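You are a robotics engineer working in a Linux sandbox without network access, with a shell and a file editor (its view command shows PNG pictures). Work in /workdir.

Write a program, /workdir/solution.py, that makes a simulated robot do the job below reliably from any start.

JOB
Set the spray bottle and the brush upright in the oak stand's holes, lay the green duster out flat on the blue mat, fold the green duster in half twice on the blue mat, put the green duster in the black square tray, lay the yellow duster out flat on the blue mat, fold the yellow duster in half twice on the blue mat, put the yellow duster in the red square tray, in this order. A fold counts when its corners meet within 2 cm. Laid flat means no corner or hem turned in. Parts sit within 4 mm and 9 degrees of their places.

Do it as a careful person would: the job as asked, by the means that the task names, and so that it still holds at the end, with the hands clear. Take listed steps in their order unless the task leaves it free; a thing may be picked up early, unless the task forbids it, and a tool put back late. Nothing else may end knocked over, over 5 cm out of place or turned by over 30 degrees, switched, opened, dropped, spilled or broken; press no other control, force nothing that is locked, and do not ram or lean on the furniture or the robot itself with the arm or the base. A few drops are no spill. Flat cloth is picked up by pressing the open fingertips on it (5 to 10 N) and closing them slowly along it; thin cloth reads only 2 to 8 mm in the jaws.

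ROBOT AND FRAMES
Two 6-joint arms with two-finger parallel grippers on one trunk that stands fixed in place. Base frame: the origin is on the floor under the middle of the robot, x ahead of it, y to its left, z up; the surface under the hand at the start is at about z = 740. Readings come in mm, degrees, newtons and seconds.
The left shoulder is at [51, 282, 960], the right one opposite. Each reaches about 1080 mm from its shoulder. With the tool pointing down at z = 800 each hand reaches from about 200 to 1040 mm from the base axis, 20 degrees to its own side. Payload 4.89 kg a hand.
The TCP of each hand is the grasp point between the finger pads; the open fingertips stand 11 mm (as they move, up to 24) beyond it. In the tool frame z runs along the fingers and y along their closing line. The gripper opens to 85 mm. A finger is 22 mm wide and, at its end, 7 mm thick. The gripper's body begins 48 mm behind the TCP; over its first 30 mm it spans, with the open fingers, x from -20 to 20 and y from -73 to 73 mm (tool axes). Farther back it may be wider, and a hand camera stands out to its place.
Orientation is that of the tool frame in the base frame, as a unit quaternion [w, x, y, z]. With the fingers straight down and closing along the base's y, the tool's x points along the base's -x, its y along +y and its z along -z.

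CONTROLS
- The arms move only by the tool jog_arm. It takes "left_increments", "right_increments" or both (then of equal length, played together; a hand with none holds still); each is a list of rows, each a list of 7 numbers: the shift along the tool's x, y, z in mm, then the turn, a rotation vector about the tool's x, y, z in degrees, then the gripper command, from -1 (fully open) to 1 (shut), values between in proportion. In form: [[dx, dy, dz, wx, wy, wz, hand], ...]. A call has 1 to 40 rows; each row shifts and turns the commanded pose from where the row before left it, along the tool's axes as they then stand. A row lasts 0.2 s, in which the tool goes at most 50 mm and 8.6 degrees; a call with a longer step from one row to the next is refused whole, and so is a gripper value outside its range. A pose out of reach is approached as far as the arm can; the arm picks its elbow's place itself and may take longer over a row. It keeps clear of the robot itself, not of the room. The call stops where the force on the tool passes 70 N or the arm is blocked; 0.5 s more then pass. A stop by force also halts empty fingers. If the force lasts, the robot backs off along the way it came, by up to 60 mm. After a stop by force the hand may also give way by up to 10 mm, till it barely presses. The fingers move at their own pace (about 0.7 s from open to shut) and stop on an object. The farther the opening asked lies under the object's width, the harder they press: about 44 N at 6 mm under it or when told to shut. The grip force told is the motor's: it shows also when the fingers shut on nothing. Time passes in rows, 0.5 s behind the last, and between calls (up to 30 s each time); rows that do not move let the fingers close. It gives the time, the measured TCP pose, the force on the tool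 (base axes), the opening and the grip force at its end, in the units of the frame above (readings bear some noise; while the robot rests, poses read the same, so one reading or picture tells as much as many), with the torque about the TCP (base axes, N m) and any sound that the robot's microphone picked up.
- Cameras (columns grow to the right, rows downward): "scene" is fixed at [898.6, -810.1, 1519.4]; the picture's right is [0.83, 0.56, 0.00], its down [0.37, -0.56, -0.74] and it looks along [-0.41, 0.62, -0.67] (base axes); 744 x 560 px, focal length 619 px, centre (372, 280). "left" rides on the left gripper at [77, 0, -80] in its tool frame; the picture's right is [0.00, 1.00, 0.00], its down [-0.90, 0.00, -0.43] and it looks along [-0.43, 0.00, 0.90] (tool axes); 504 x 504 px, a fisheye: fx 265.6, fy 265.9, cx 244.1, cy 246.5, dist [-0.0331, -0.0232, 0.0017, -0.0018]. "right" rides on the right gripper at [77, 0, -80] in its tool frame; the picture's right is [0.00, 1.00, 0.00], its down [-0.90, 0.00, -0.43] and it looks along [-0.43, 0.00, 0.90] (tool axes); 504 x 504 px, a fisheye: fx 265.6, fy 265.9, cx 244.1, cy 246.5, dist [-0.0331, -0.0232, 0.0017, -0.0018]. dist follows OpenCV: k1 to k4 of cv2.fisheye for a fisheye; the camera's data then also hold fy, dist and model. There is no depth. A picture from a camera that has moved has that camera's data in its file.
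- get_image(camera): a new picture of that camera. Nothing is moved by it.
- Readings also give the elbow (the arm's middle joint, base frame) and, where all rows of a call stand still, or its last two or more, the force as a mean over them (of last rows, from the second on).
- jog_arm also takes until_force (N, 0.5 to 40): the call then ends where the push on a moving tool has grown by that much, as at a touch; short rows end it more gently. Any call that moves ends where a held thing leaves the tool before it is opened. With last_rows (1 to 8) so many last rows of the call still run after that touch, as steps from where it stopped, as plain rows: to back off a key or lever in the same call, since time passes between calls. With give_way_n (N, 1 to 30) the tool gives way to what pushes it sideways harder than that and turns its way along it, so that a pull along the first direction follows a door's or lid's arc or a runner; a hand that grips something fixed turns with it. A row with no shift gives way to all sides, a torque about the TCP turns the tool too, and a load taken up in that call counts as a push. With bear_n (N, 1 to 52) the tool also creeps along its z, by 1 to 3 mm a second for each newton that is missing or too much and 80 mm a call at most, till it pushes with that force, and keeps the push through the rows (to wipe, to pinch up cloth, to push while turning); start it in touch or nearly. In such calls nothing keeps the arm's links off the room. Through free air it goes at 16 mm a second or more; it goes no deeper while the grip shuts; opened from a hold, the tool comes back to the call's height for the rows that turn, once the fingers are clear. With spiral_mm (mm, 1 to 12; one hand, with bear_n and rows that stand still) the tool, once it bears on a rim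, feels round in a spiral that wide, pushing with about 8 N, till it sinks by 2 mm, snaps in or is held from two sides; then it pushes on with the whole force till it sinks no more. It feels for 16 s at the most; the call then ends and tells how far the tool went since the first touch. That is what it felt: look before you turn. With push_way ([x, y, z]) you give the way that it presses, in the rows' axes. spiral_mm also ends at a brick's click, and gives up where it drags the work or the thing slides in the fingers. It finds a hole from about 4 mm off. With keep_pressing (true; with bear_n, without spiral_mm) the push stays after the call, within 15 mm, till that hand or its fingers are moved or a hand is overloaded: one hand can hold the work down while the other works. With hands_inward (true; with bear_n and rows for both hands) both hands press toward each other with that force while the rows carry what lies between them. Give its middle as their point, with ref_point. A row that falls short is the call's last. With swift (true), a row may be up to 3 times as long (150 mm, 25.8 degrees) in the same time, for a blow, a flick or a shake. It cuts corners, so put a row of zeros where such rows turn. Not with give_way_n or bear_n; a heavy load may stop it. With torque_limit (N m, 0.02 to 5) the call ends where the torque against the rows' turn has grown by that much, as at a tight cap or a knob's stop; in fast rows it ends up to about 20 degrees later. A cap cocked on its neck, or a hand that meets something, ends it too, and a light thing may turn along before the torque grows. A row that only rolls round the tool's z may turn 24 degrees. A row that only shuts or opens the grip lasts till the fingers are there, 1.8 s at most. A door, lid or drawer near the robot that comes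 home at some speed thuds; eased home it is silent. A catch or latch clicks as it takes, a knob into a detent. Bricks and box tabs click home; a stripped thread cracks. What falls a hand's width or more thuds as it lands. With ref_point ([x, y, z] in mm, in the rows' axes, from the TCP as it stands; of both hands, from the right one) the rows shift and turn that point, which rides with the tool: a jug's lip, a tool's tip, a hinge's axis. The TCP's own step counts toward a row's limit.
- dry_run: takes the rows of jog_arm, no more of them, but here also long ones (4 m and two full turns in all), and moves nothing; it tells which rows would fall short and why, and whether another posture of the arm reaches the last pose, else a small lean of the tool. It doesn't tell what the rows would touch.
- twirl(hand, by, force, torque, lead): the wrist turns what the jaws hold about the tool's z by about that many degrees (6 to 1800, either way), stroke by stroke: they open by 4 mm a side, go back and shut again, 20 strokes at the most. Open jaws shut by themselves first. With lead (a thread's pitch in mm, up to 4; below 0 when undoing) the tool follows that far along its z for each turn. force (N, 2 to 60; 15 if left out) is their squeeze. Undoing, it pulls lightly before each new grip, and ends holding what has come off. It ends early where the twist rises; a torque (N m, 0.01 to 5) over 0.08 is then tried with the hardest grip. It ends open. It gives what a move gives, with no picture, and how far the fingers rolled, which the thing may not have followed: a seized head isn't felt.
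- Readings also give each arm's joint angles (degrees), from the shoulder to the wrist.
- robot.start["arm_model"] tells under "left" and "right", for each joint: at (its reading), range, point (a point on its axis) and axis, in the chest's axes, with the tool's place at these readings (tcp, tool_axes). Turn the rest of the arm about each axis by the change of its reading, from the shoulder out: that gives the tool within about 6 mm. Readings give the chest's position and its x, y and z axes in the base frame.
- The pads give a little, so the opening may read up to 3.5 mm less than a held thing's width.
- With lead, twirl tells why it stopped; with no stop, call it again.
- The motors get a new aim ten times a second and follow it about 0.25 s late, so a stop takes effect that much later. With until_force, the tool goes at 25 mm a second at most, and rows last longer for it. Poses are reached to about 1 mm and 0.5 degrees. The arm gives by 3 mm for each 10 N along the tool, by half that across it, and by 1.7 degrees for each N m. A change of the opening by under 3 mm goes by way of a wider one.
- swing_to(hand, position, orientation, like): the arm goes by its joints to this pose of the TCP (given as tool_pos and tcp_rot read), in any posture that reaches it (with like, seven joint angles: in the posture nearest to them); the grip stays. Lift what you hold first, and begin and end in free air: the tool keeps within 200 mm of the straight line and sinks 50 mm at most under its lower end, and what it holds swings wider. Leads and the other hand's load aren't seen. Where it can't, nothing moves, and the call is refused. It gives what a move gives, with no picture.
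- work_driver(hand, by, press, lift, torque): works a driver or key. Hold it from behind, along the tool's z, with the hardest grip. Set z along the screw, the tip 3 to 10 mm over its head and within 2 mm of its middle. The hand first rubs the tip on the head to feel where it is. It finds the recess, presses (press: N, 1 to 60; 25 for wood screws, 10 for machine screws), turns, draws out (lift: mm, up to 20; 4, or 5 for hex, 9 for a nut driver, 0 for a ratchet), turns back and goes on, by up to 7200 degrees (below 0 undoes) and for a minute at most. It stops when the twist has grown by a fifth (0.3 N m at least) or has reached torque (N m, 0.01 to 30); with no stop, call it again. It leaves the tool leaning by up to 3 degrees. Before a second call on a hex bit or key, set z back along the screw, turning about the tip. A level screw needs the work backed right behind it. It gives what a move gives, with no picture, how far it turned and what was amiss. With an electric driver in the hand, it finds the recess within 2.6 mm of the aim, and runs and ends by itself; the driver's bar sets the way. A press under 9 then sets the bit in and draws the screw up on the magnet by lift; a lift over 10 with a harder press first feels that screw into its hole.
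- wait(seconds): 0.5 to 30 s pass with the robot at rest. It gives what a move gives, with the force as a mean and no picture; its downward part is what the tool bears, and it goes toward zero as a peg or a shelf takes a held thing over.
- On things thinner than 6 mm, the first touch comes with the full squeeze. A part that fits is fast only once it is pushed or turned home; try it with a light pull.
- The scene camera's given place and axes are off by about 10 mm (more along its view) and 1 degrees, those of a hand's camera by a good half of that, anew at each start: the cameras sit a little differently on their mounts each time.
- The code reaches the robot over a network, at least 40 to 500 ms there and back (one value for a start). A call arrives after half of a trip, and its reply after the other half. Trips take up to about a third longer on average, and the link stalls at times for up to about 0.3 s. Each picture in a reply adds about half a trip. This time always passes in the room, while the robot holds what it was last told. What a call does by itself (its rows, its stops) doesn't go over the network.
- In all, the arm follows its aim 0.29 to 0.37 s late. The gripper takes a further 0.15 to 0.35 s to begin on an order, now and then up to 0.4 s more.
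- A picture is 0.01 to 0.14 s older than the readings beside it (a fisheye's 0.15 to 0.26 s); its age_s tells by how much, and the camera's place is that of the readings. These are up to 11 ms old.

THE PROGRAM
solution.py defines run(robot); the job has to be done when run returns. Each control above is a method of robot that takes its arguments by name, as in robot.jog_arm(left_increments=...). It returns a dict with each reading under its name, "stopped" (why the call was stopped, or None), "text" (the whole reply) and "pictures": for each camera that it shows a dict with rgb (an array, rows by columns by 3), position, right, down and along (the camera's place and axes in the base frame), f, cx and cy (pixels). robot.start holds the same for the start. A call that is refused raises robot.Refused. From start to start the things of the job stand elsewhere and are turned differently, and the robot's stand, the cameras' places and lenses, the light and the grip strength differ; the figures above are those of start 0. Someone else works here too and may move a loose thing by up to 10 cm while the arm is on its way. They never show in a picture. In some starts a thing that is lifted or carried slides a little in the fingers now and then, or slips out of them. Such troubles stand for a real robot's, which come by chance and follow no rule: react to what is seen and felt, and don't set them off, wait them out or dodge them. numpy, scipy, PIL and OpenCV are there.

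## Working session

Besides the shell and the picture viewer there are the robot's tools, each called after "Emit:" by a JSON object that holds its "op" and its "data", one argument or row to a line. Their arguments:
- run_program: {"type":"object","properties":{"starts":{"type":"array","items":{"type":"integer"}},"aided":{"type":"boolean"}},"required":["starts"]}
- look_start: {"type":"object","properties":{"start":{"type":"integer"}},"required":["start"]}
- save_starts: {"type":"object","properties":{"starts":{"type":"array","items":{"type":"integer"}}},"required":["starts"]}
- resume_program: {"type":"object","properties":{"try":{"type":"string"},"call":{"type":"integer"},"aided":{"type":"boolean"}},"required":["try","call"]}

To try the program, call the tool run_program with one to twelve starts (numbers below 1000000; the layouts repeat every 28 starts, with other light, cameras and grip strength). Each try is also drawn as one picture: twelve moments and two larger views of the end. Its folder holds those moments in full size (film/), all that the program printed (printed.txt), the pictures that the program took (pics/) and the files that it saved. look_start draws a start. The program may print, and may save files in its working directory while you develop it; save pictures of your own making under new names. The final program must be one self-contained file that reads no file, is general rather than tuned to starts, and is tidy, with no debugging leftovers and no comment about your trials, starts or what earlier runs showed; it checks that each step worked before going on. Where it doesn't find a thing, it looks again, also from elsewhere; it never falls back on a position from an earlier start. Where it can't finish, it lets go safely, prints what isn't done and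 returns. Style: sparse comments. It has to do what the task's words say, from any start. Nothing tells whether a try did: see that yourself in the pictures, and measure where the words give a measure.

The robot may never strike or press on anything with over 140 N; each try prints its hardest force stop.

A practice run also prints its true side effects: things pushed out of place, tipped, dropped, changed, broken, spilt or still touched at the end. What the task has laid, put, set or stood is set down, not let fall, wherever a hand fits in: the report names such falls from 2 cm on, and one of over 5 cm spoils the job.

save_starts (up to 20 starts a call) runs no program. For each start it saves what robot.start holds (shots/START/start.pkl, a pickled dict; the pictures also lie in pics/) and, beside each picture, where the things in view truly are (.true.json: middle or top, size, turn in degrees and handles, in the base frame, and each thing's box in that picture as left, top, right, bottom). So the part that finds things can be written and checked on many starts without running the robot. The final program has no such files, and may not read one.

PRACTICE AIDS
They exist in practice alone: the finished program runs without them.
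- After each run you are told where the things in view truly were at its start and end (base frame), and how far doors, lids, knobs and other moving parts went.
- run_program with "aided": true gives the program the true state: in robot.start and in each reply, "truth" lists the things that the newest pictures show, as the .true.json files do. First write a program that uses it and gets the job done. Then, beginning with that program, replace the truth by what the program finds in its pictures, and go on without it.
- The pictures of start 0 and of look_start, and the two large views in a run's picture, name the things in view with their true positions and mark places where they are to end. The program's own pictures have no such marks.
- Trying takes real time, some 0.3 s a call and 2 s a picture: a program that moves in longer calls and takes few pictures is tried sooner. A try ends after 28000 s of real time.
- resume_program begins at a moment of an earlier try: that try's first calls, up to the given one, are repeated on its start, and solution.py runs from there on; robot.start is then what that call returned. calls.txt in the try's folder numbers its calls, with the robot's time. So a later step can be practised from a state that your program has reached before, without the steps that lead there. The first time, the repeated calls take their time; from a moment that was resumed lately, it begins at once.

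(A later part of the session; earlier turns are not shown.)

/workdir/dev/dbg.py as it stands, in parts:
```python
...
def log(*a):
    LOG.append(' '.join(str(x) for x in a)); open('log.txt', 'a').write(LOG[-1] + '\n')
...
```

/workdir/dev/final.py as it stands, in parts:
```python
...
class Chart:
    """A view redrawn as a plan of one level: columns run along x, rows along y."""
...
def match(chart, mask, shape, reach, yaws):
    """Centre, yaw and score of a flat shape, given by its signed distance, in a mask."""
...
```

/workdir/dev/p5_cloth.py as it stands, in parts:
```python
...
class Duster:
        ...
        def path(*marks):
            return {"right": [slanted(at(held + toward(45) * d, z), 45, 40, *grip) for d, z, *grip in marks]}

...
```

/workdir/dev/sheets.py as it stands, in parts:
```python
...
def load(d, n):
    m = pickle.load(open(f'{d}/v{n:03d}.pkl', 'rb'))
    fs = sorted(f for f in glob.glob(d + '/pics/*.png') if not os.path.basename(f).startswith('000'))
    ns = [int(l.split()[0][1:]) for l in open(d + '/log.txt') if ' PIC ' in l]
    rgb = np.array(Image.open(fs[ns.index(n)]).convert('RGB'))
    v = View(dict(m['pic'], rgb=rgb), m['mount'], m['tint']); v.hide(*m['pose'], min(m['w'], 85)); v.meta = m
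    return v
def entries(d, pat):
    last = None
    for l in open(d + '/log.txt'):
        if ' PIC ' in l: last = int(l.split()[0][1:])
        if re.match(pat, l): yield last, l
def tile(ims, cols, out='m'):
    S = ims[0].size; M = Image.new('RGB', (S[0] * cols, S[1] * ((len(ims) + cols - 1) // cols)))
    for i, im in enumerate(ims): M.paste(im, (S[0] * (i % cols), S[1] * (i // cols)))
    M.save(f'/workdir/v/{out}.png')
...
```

View /workdir/v/m.png

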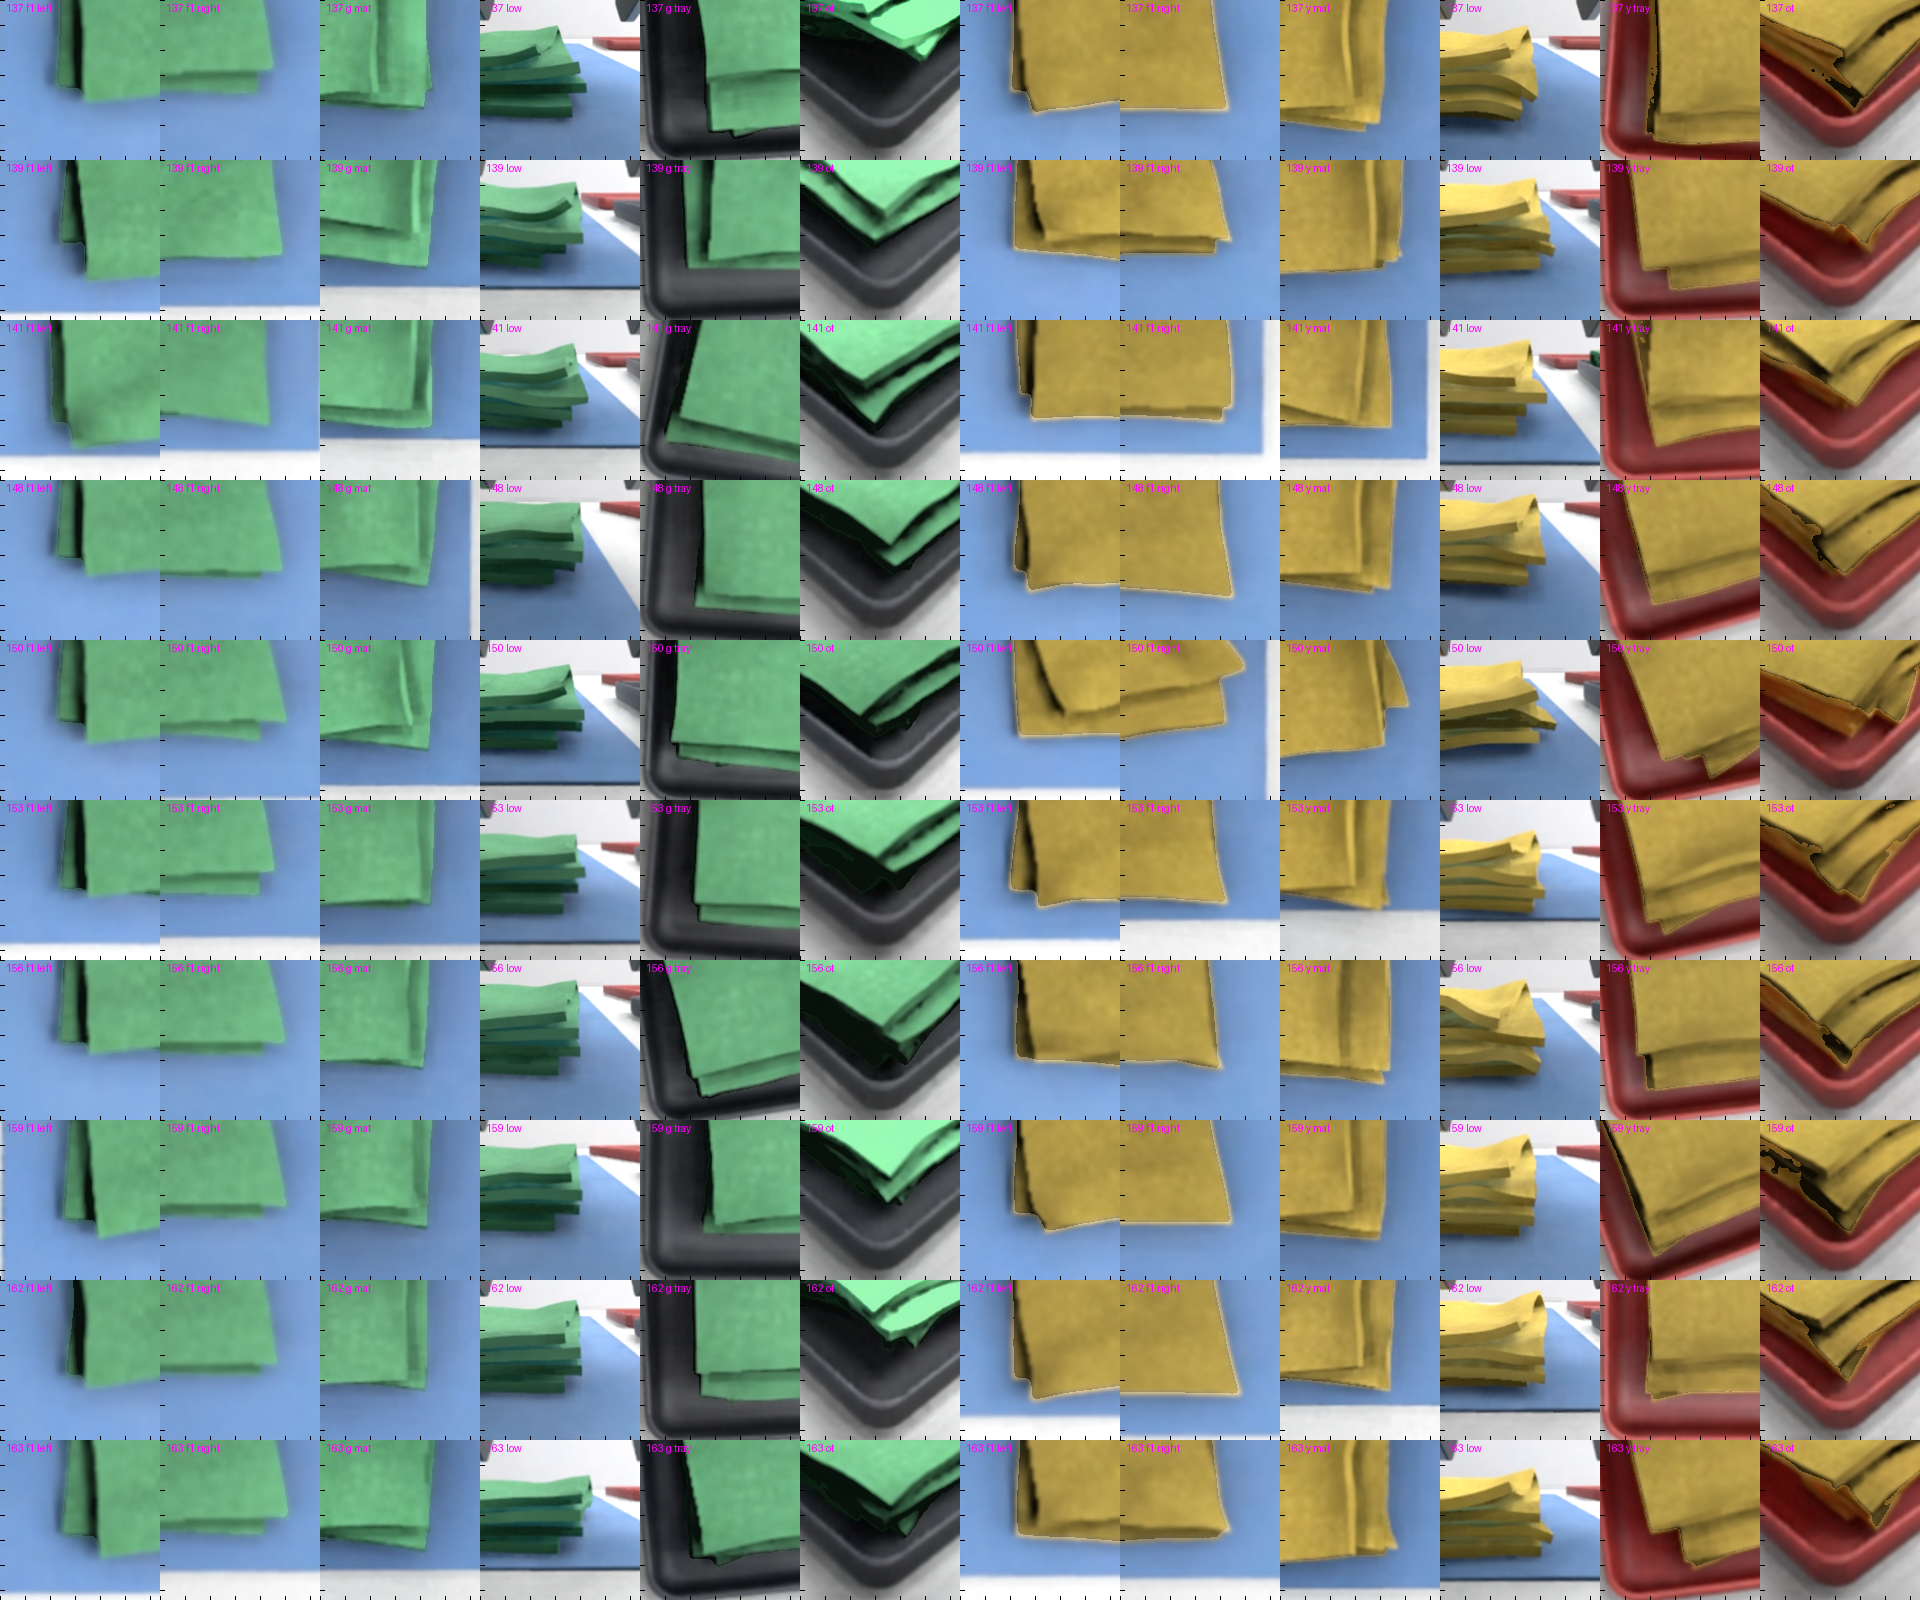

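```bash
cd /workdir/dev; grep -E "^NOTE|CREASE|PINCH|HEM" ../runs/061_start137/log.txt | sed -n 5,16p | cut -c1-190;  grep -E "^NOTE|CREASE|PINCH|HEM|BLOCK" ../runs/061_start150/log.txt | tail -14 | cut -c1-190; cat > two.py <<'X'
from sheets import *
S=320; ims=[]
for spec in sys.argv[1:]:
    r,s,col,f=spec.split(','); d=f'/workdir/runs/{r}_start{s}'; row=[]; cur=None
    fn='fold_first' if f=='1' else 'fold_second'
    for n,l in entries(d,r'NOTE|#\d+ PIC \w+ (crease|scoop).*'+fn):
        v=None
        if l.startswith('NOTE'):
            cur=l.split()[2][0]; c=np.array(eval(re.search(r' c (\[\[.*?\]\])', l).group(1))); tag=l.split()[1]
            if cur!=col or tag in('pushed','stow') or (tag=='fold2' and f=='1'): continue
            if tag=='sheet': row=[]; c0=c
            im=Chart(load(d,n),c.mean(0),90 if tag=='fold2' else 150,dict(sheet=745,fold1=750,fold2=758)[tag],(180 if tag=='fold2' else 300)/S).rgb
        elif cur!=col: continue
        elif 'scoop' in l:
            if f=='1': continue
            im=Chart(load(d,n),c[3]+[50,-20],70,748,140/S).rgb
        else: im=Chart(load(d,n),(c0[0]+[50,60] if f=='2' or 'right' in l else c0[3]+[50,-60]),100,746,200/S).rgb
        row.append(Image.fromarray(np.uint8(im[:S,:S].clip(0,1)**0.7*255).transpose(1,0,2)[::-1,::-1].copy()))
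    row=row[:3]+row[3:][-3:]; ims+=row+[Image.new('RGB',(S,S))]*(6-len(row))
tile(ims,6)
X
python3 two.py 061,137,g,2 061,156,g,2 061,150,y,1 061,139,y,1
```

```text
NOTE sheet green c [[470, -120], [725, -125], [732, 131], [476, 140]] sides [255.  256.1 256.2 260.1] size [264.  265.2] area 65844 dent 6.6 blunt 16 shear -1 None
HEM left 1.0
HEM right 1.0
PINCH [5.0, 4.7]
CREASE e0.0t0 [-11  -4] [ 5. -1.]
CREASE e2.7t1 [-8 -4] [ 2.5 -5.8]
NOTE fold1 green c [[481, -122], [602, -121], [605, 146], [484, 137]] sides [121.3 267.5 121.3 259.8] size [132.8 276.3] area 33432 dent 5.1 blunt 28 shear 6 None
HEM left -3.0
PINCH [7.0]
CREASE e0.0t0 [-1] [-5.2]
NOTE fold2 green c [[475, -111], [605, -113], [601, 12], [472, 22]] sides [130.  125.5 129.4 133.5] size [134. 138.] area 16745 dent 4.9 blunt 21 shear -9 None
NOTE pushed green c [[369, -113], [496, -114], [485, 14], [361, 12]] sides [127.  128.5 123.2 125.2] size [129.  138.8] area 16347 dent 2.8 blunt 23 shear -8 None
NOTE sheet yellow c [[614, -105], [864, -91], [849, 155], [594, 150]] sides [250.4 246.9 255.6 255.8] size [266.8 263.6] area 64579 dent 9.2 blunt 19 shear -8 None
HEM left 0.0
HEM right 2.1
PINCH [3.5, 3.4]
CREASE e0.0t0 [-3 -8] [ 4.3 15. ]
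CREASE e13.0t-5 [-3 -7] [-2.6  0.5]
NOTE fold1 yellow c [[625, -105], [749, -98], [724, 169], [600, 146]] sides [124.7 267.7 126.3 252.7] size [140.1 278.8] area 34332 dent 7.0 blunt 36 shear 3 None
HEM left -2.6
PINCH [6.3]
CREASE e0.0t0 [6] [0.5]
NOTE fold2 yellow c [[617, -97], [748, -101], [740, 31], [601, 25]] sides [131.1 131.7 139.1 122.5] size [141.1 139.3] area 17247 dent 4.2 blunt 20 shear -11 None
NOTE pushed yellow c [[517, -94], [651, -101], [645, 30], [506, 24]] sides [134.2 131.6 139.7 118.5] size [141.9 139.2] area 17369 dent 3.7 blunt 21 shear -9 None
PINCH [13.1]
NOTE stow yellow c [[816, -364], [940, -324], [899, -195], [783, -236]] sides [130.3 135.8 122.9 132.9] size [137.2 142.3] area 17658 dent 2.1 blunt 29 shear 6 None
```

View /workdir/v/m.png

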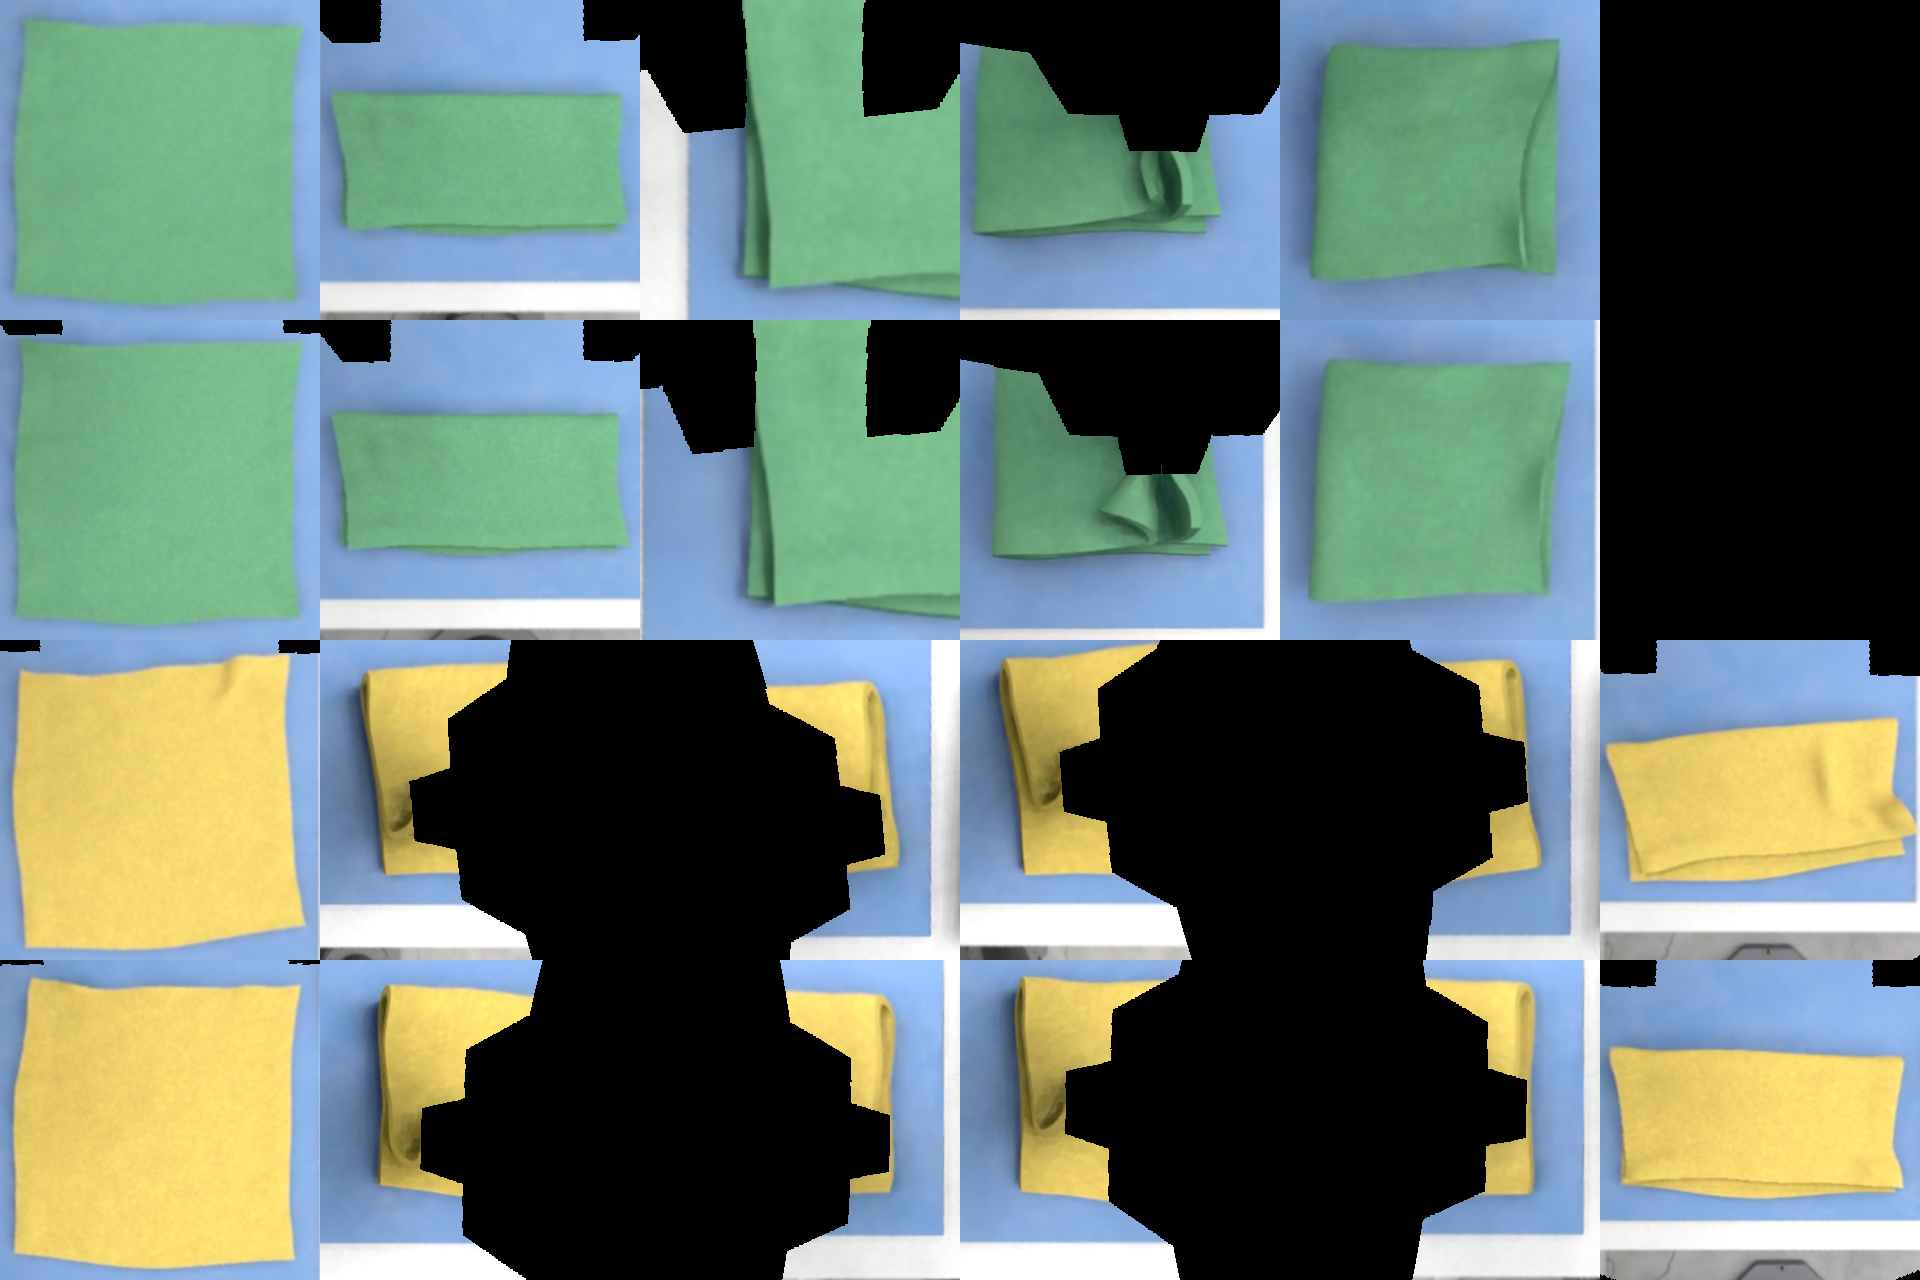

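```bash
cd /workdir/dev; cat > sig.py <<'X'
import glob,re,sys,numpy as np,os
np.set_printoptions(precision=1,suppress=True,linewidth=220)
R=[]
def vec(l,k): return [float(x) for x in re.search(k+r' \[(.*?)\]',l).group(1).split()]
def num(l,k): return float(re.search(k+r' (\S+)',l).group(1))
for d in sorted(sum([glob.glob('/workdir/runs/'+p) for p in sys.argv[1:]],[])):
    if not os.path.exists(d+'/log.txt'): continue
    r={}
    for l in open(d+'/log.txt'):
        if l.startswith('NOTE'):
            tag=l.split()[1]
            if tag=='sheet': r=dict(name=d.split('/')[-1].replace('_start','-')[1:]+l.split()[2][0],c1=[],c2=[])
            if tag=='fold1': r['c2']=[]
            s=vec(l,'sides'); z=vec(l,'size')
            r.update({tag+k:v for k,v in dict(s0=s[0],s1=s[1],s2=s[2],s3=s[3],z0=z[0],z1=z[1],area=num(l,'area')/100,blunt=num(l,'blunt'),dent=num(l,'dent'),shear=num(l,'shear')).items()})
            if tag=='stow' and r['c1'] and r['c2']:
                a,b=r['c1'][0],r['c1'][-1]
                r.update(first1max=max(a[2:]),first1min=min(a[2:]),e1=b[0],tw=b[1],lastL=b[2],lastR=b[3],first2=r['c2'][0][2],last2=r['c2'][-1][2],e2=r['c2'][-1][0]); R.append(r)
        elif l.startswith('CREASE'):
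            e,t=map(float,re.match(r'CREASE e(\S+)t(\S+)',l).groups()); m=[float(x) for x in re.findall(r'\[(.*?)\]',l)[1].split()]
            r['c1' if len(m)==2 else 'c2'].append([e,t]+m)
        elif l.startswith('HEM') and tag=='fold1': r['hem2']=float(l.split()[2])
print(len(R))
for k in 'sheets0 sheets1 sheets2 sheetarea sheetblunt sheetshear first1max first1min e1 tw lastL lastR fold1z0 fold1s3 fold1area fold1blunt fold1shear hem2 first2 last2 e2 fold2s1 fold2s3 fold2z0 fold2z1 fold2area fold2blunt'.split():
    S=sorted((r[k],r['name']) for r in R if k in r); f=lambda L:' '.join(f'{v:g}({n})' for v,n in L)
    print(k,f(S[:4]),'..',S[len(S)//10][0],S[len(S)//2][0],S[-len(S)//10][0],'..',f(S[-5:]))
X
python3 sig.py '053*' '054*' '055*' '056*' '058*' '060*' '061*'; cat m_loop.py; cd ../runs; grep -lE "^NOTE sheet.*area (1[5-9]|3[1-5])[0-9]{3} " 04*/log.txt 05*/log.txt 03*/log.txt | tr '\n' ' '
```

```text
116
sheets0 250.4(55-116y) 250.4(61-150y) 251.2(55-123y) 251.9(56-111y) .. 252.5 256.0 257.2 .. 258.1(60-6y) 259(60-1y) 260(61-139g) 260(61-141g) 261.1(54-111g)
sheets1 246.9(61-150y) 247.1(61-139y) 248(55-119y) 248.5(56-104y) .. 251.5 256.6 260.0 .. 261.1(61-159g) 261.1(61-163g) 261.5(55-115g) 261.8(58-103g) 262(56-104g)
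sheets2 252.8(58-112y) 253.1(53-102y) 253.3(61-148y) 253.6(56-104y) .. 254.1 256.3 259.0 .. 259.6(56-111g) 260(56-104g) 260.6(54-111g) 261.1(61-139g) 261.5(56-113g)
sheetarea 645.79(61-150y) 647.36(55-119y) 647.89(55-122y) 648.61(55-121y) .. 650.39 659.31 664.05 .. 664.66(55-115g) 665.03(53-109y) 665.12(60-6y) 666.05(61-139g) 666.53(61-141g)
sheetblunt 14(55-121g) 14(60-2g) 15(53-104g) 15(56-104g) .. 16.0 18.0 19.0 .. 20(55-113g) 20(60-3y) 20(61-141g) 21(56-113y) 21(60-22y)
sheetshear -9(56-113y) -8(53-108y) -8(61-150y) -8(61-162y) .. -6.0 -3.0 0.0 .. 2(58-109y) 2(60-6y) 3(56-116y) 3(60-1y) 3(61-141y)
first1max -3.8(58-103g) -3.1(54-111g) -3.1(61-139g) -2.5(53-108y) .. -0.5 2.5 8.5 .. 11.1(58-103y) 11.4(58-131y) 13(56-106y) 15(61-150y) 16.1(53-106y)
first1min -8.1(60-1y) -6.1(60-13g) -5.2(56-120y) -5(54-111g) .. -3.5 -1.0 5.0 .. 7.4(53-101y) 7.6(54-110y) 8.5(58-102y) 9.5(55-115y) 12(56-106y)
e1 -5.7(58-103g) -4.7(61-139g) -4.2(60-1y) -4(54-111g) .. 0.0 0.0 7.8 .. 10.1(61-139y) 11.8(55-115y) 11.8(58-102y) 13(61-150y) 16.9(56-106y)
tw -5(61-150y) -1(55-114y) -1(58-112y) -1(61-139y) .. 0.0 0.0 2.0 .. 2(60-6y) 2(61-153g) 2(61-162g) 4(53-106y) 7(56-120y)
lastL -2.6(61-150y) -2.5(53-100g) -2.1(56-100g) -2(53-100y) .. -0.6 1.5 3.4 .. 4.1(58-103y) 4.1(60-1y) 4.2(55-116y) 4.4(53-102y) 5.4(55-120y)
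lastR -5.8(61-137g) -5.1(58-103y) -5.1(60-1y) -4.9(54-111g) .. -4.0 -1.0 1.8 .. 2.5(55-121y) 2.9(55-114y) 2.9(56-111g) 3.3(56-100y) 3.5(55-119y)
fold1z0 129(55-118y) 129.5(61-162y) 130(53-106y) 130(55-116y) .. 130.5 132.0 134.2 .. 136(61-139g) 136(61-163y) 136.7(54-111g) 136.8(61-139y) 140.1(61-150y)
fold1s3 252.5(56-111g) 252.7(61-150y) 253.6(55-114y) 254(60-6y) .. 255.6 259.0 264.1 .. 267(55-121g) 267(56-104g) 267(60-3g) 267(61-163g) 268(61-159g)
fold1area 325.49(55-121y) 325.79(55-122y) 326.67(61-156y) 326.85(54-111y) .. 328.37 330.86 336.6 .. 339.68(56-120y) 339.96(58-103g) 340.29(60-1y) 342(61-139g) 343.32(61-150y)
fold1blunt 17(58-102y) 18(53-100y) 18(53-108y) 18(55-115y) .. 18.0 22.0 26.0 .. 28(56-111y) 28(58-109y) 28(61-137g) 28(61-163g) 36(61-150y)
fold1shear -4(60-1g) 2(56-111g) 3(61-150y) 5(60-6y) .. 7.0 9.0 11.0 .. 12(53-101g) 12(55-112g) 12(55-113y) 12(56-116y) 12(60-12g)
hem2 -3(55-116y) -3(55-120y) -3(55-121y) -3(56-104g) .. -2.7 -2.0 0.0 .. 1(60-24y) 1(61-156y) 2(56-111g) 2.5(53-100y) 4.3(53-103y)
first2 -5.2(61-137g) -5(53-105y) -4.1(53-107y) -2.6(61-150g) .. -1.1 3.1 8.1 .. 9.9(53-109g) 10.1(60-13g) 10.3(61-153y) 11.5(60-13y) 12(56-111g)
last2 -5.2(61-137g) -5(53-105y) -4.4(53-100g) -4.1(53-107y) .. -2.5 0.3 2.7 .. 3(55-122g) 3.1(53-102g) 3.1(61-148y) 3.2(53-103g) 3.4(56-113g)
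e2 0(53-100y) 0(53-101g) 0(53-101y) 0(53-103y) .. 0.0 1.2 3.6 .. 5.1(58-131y) 5.3(56-113g) 5.3(61-156y) 6.4(56-111g) 6.9(60-13y)
fold2s1 123.5(60-1g) 124.1(61-163y) 125.5(61-137g) 126.6(60-12y) .. 128.9 133.0 137.0 .. 138.6(55-122g) 139.3(53-103g) 139.3(53-103y) 139.5(55-119g) 140.1(55-120y)
fold2s3 122.5(61-150y) 123.3(56-113g) 123.5(55-113g) 123.5(58-102y) .. 127.0 130.3 133.4 .. 134.5(58-131g) 134.8(61-141y) 136(53-106y) 136(60-6y) 137(53-105y)
fold2z0 130(53-106y) 131.1(60-1g) 131.1(60-6y) 132(53-104y) .. 133.5 136.1 138.0 .. 140.5(54-111g) 141.1(61-150y) 141.2(58-109y) 142.4(58-102y) 145.9(61-139g)
fold2z1 134(61-156y) 134(61-163y) 135.3(60-13y) 136(55-119y) .. 137.9 141.0 144.3 .. 146(53-106y) 146(61-150g) 146(61-153g) 146.3(60-6y) 147.6(55-120y)
fold2area 166.98(60-1g) 167.14(61-163y) 167.33(58-126g) 167.45(61-137g) .. 169.14 172.42 174.99 .. 176.66(60-2g) 176.76(58-103g) 177.4(54-111g) 177.4(60-1y) 178.03(61-139g)
fold2blunt 18(53-107y) 18(54-110y) 19(53-102y) 19(55-115g) .. 20.0 21.0 28.0 .. 30(56-116y) 30(56-120y) 30(61-139g) 31(60-1y) 31(61-141y)
VARS = dict(A=dict(w2=34, d2=24, out2=(14, 28), in2=45), B=dict(w2=50, d2=40, t2=8, out2=(14, 28), in2=45, out1=(16, 28)),
            C=dict(w2=34, d2=24, out2=(45, 10), in2=58, out1=(16, 28)), D=dict(w2=50, d2=40, t2=8, out2=(45, 10), in2=58))
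def cycle(arms, d, tag):
    s = s0 = d.lay_flat()
    d.fold_first(s)
    s = s1 = d.see(750, 240); note('fold1', d.colour, s)
    d.fold_second(s)
    s = d.see(758, 195, 'right'); note('fold2', d.colour, s)
    above(arms, s1.corners[0], tag, [s0.corners[0], s1.corners[0]])
    return s
def run(robot):
    arms = Arms(Spy(robot)); P0 = dict(P)
    bench = Bench(arms)
    d = Duster(arms, bench, 'green', 'black')
    if which(robot) in (13, 4):
        d.stow(cycle(arms, d, 'g'), d.find_tray()); d = Duster(arms, bench, 'yellow', 'red')
    for k, v in VARS.items():
        P.update(P0); P.update(v); log('PAR', k)
        try: cycle(arms, d, k)
        except Blocked as e: log('BLOCKED', e); d.recover()
        except Unfinished as e: log('FAIL', e); break
041_start43/log.txt 042_start43/log.txt 043_start33/log.txt 030_start0/log.txt 
```

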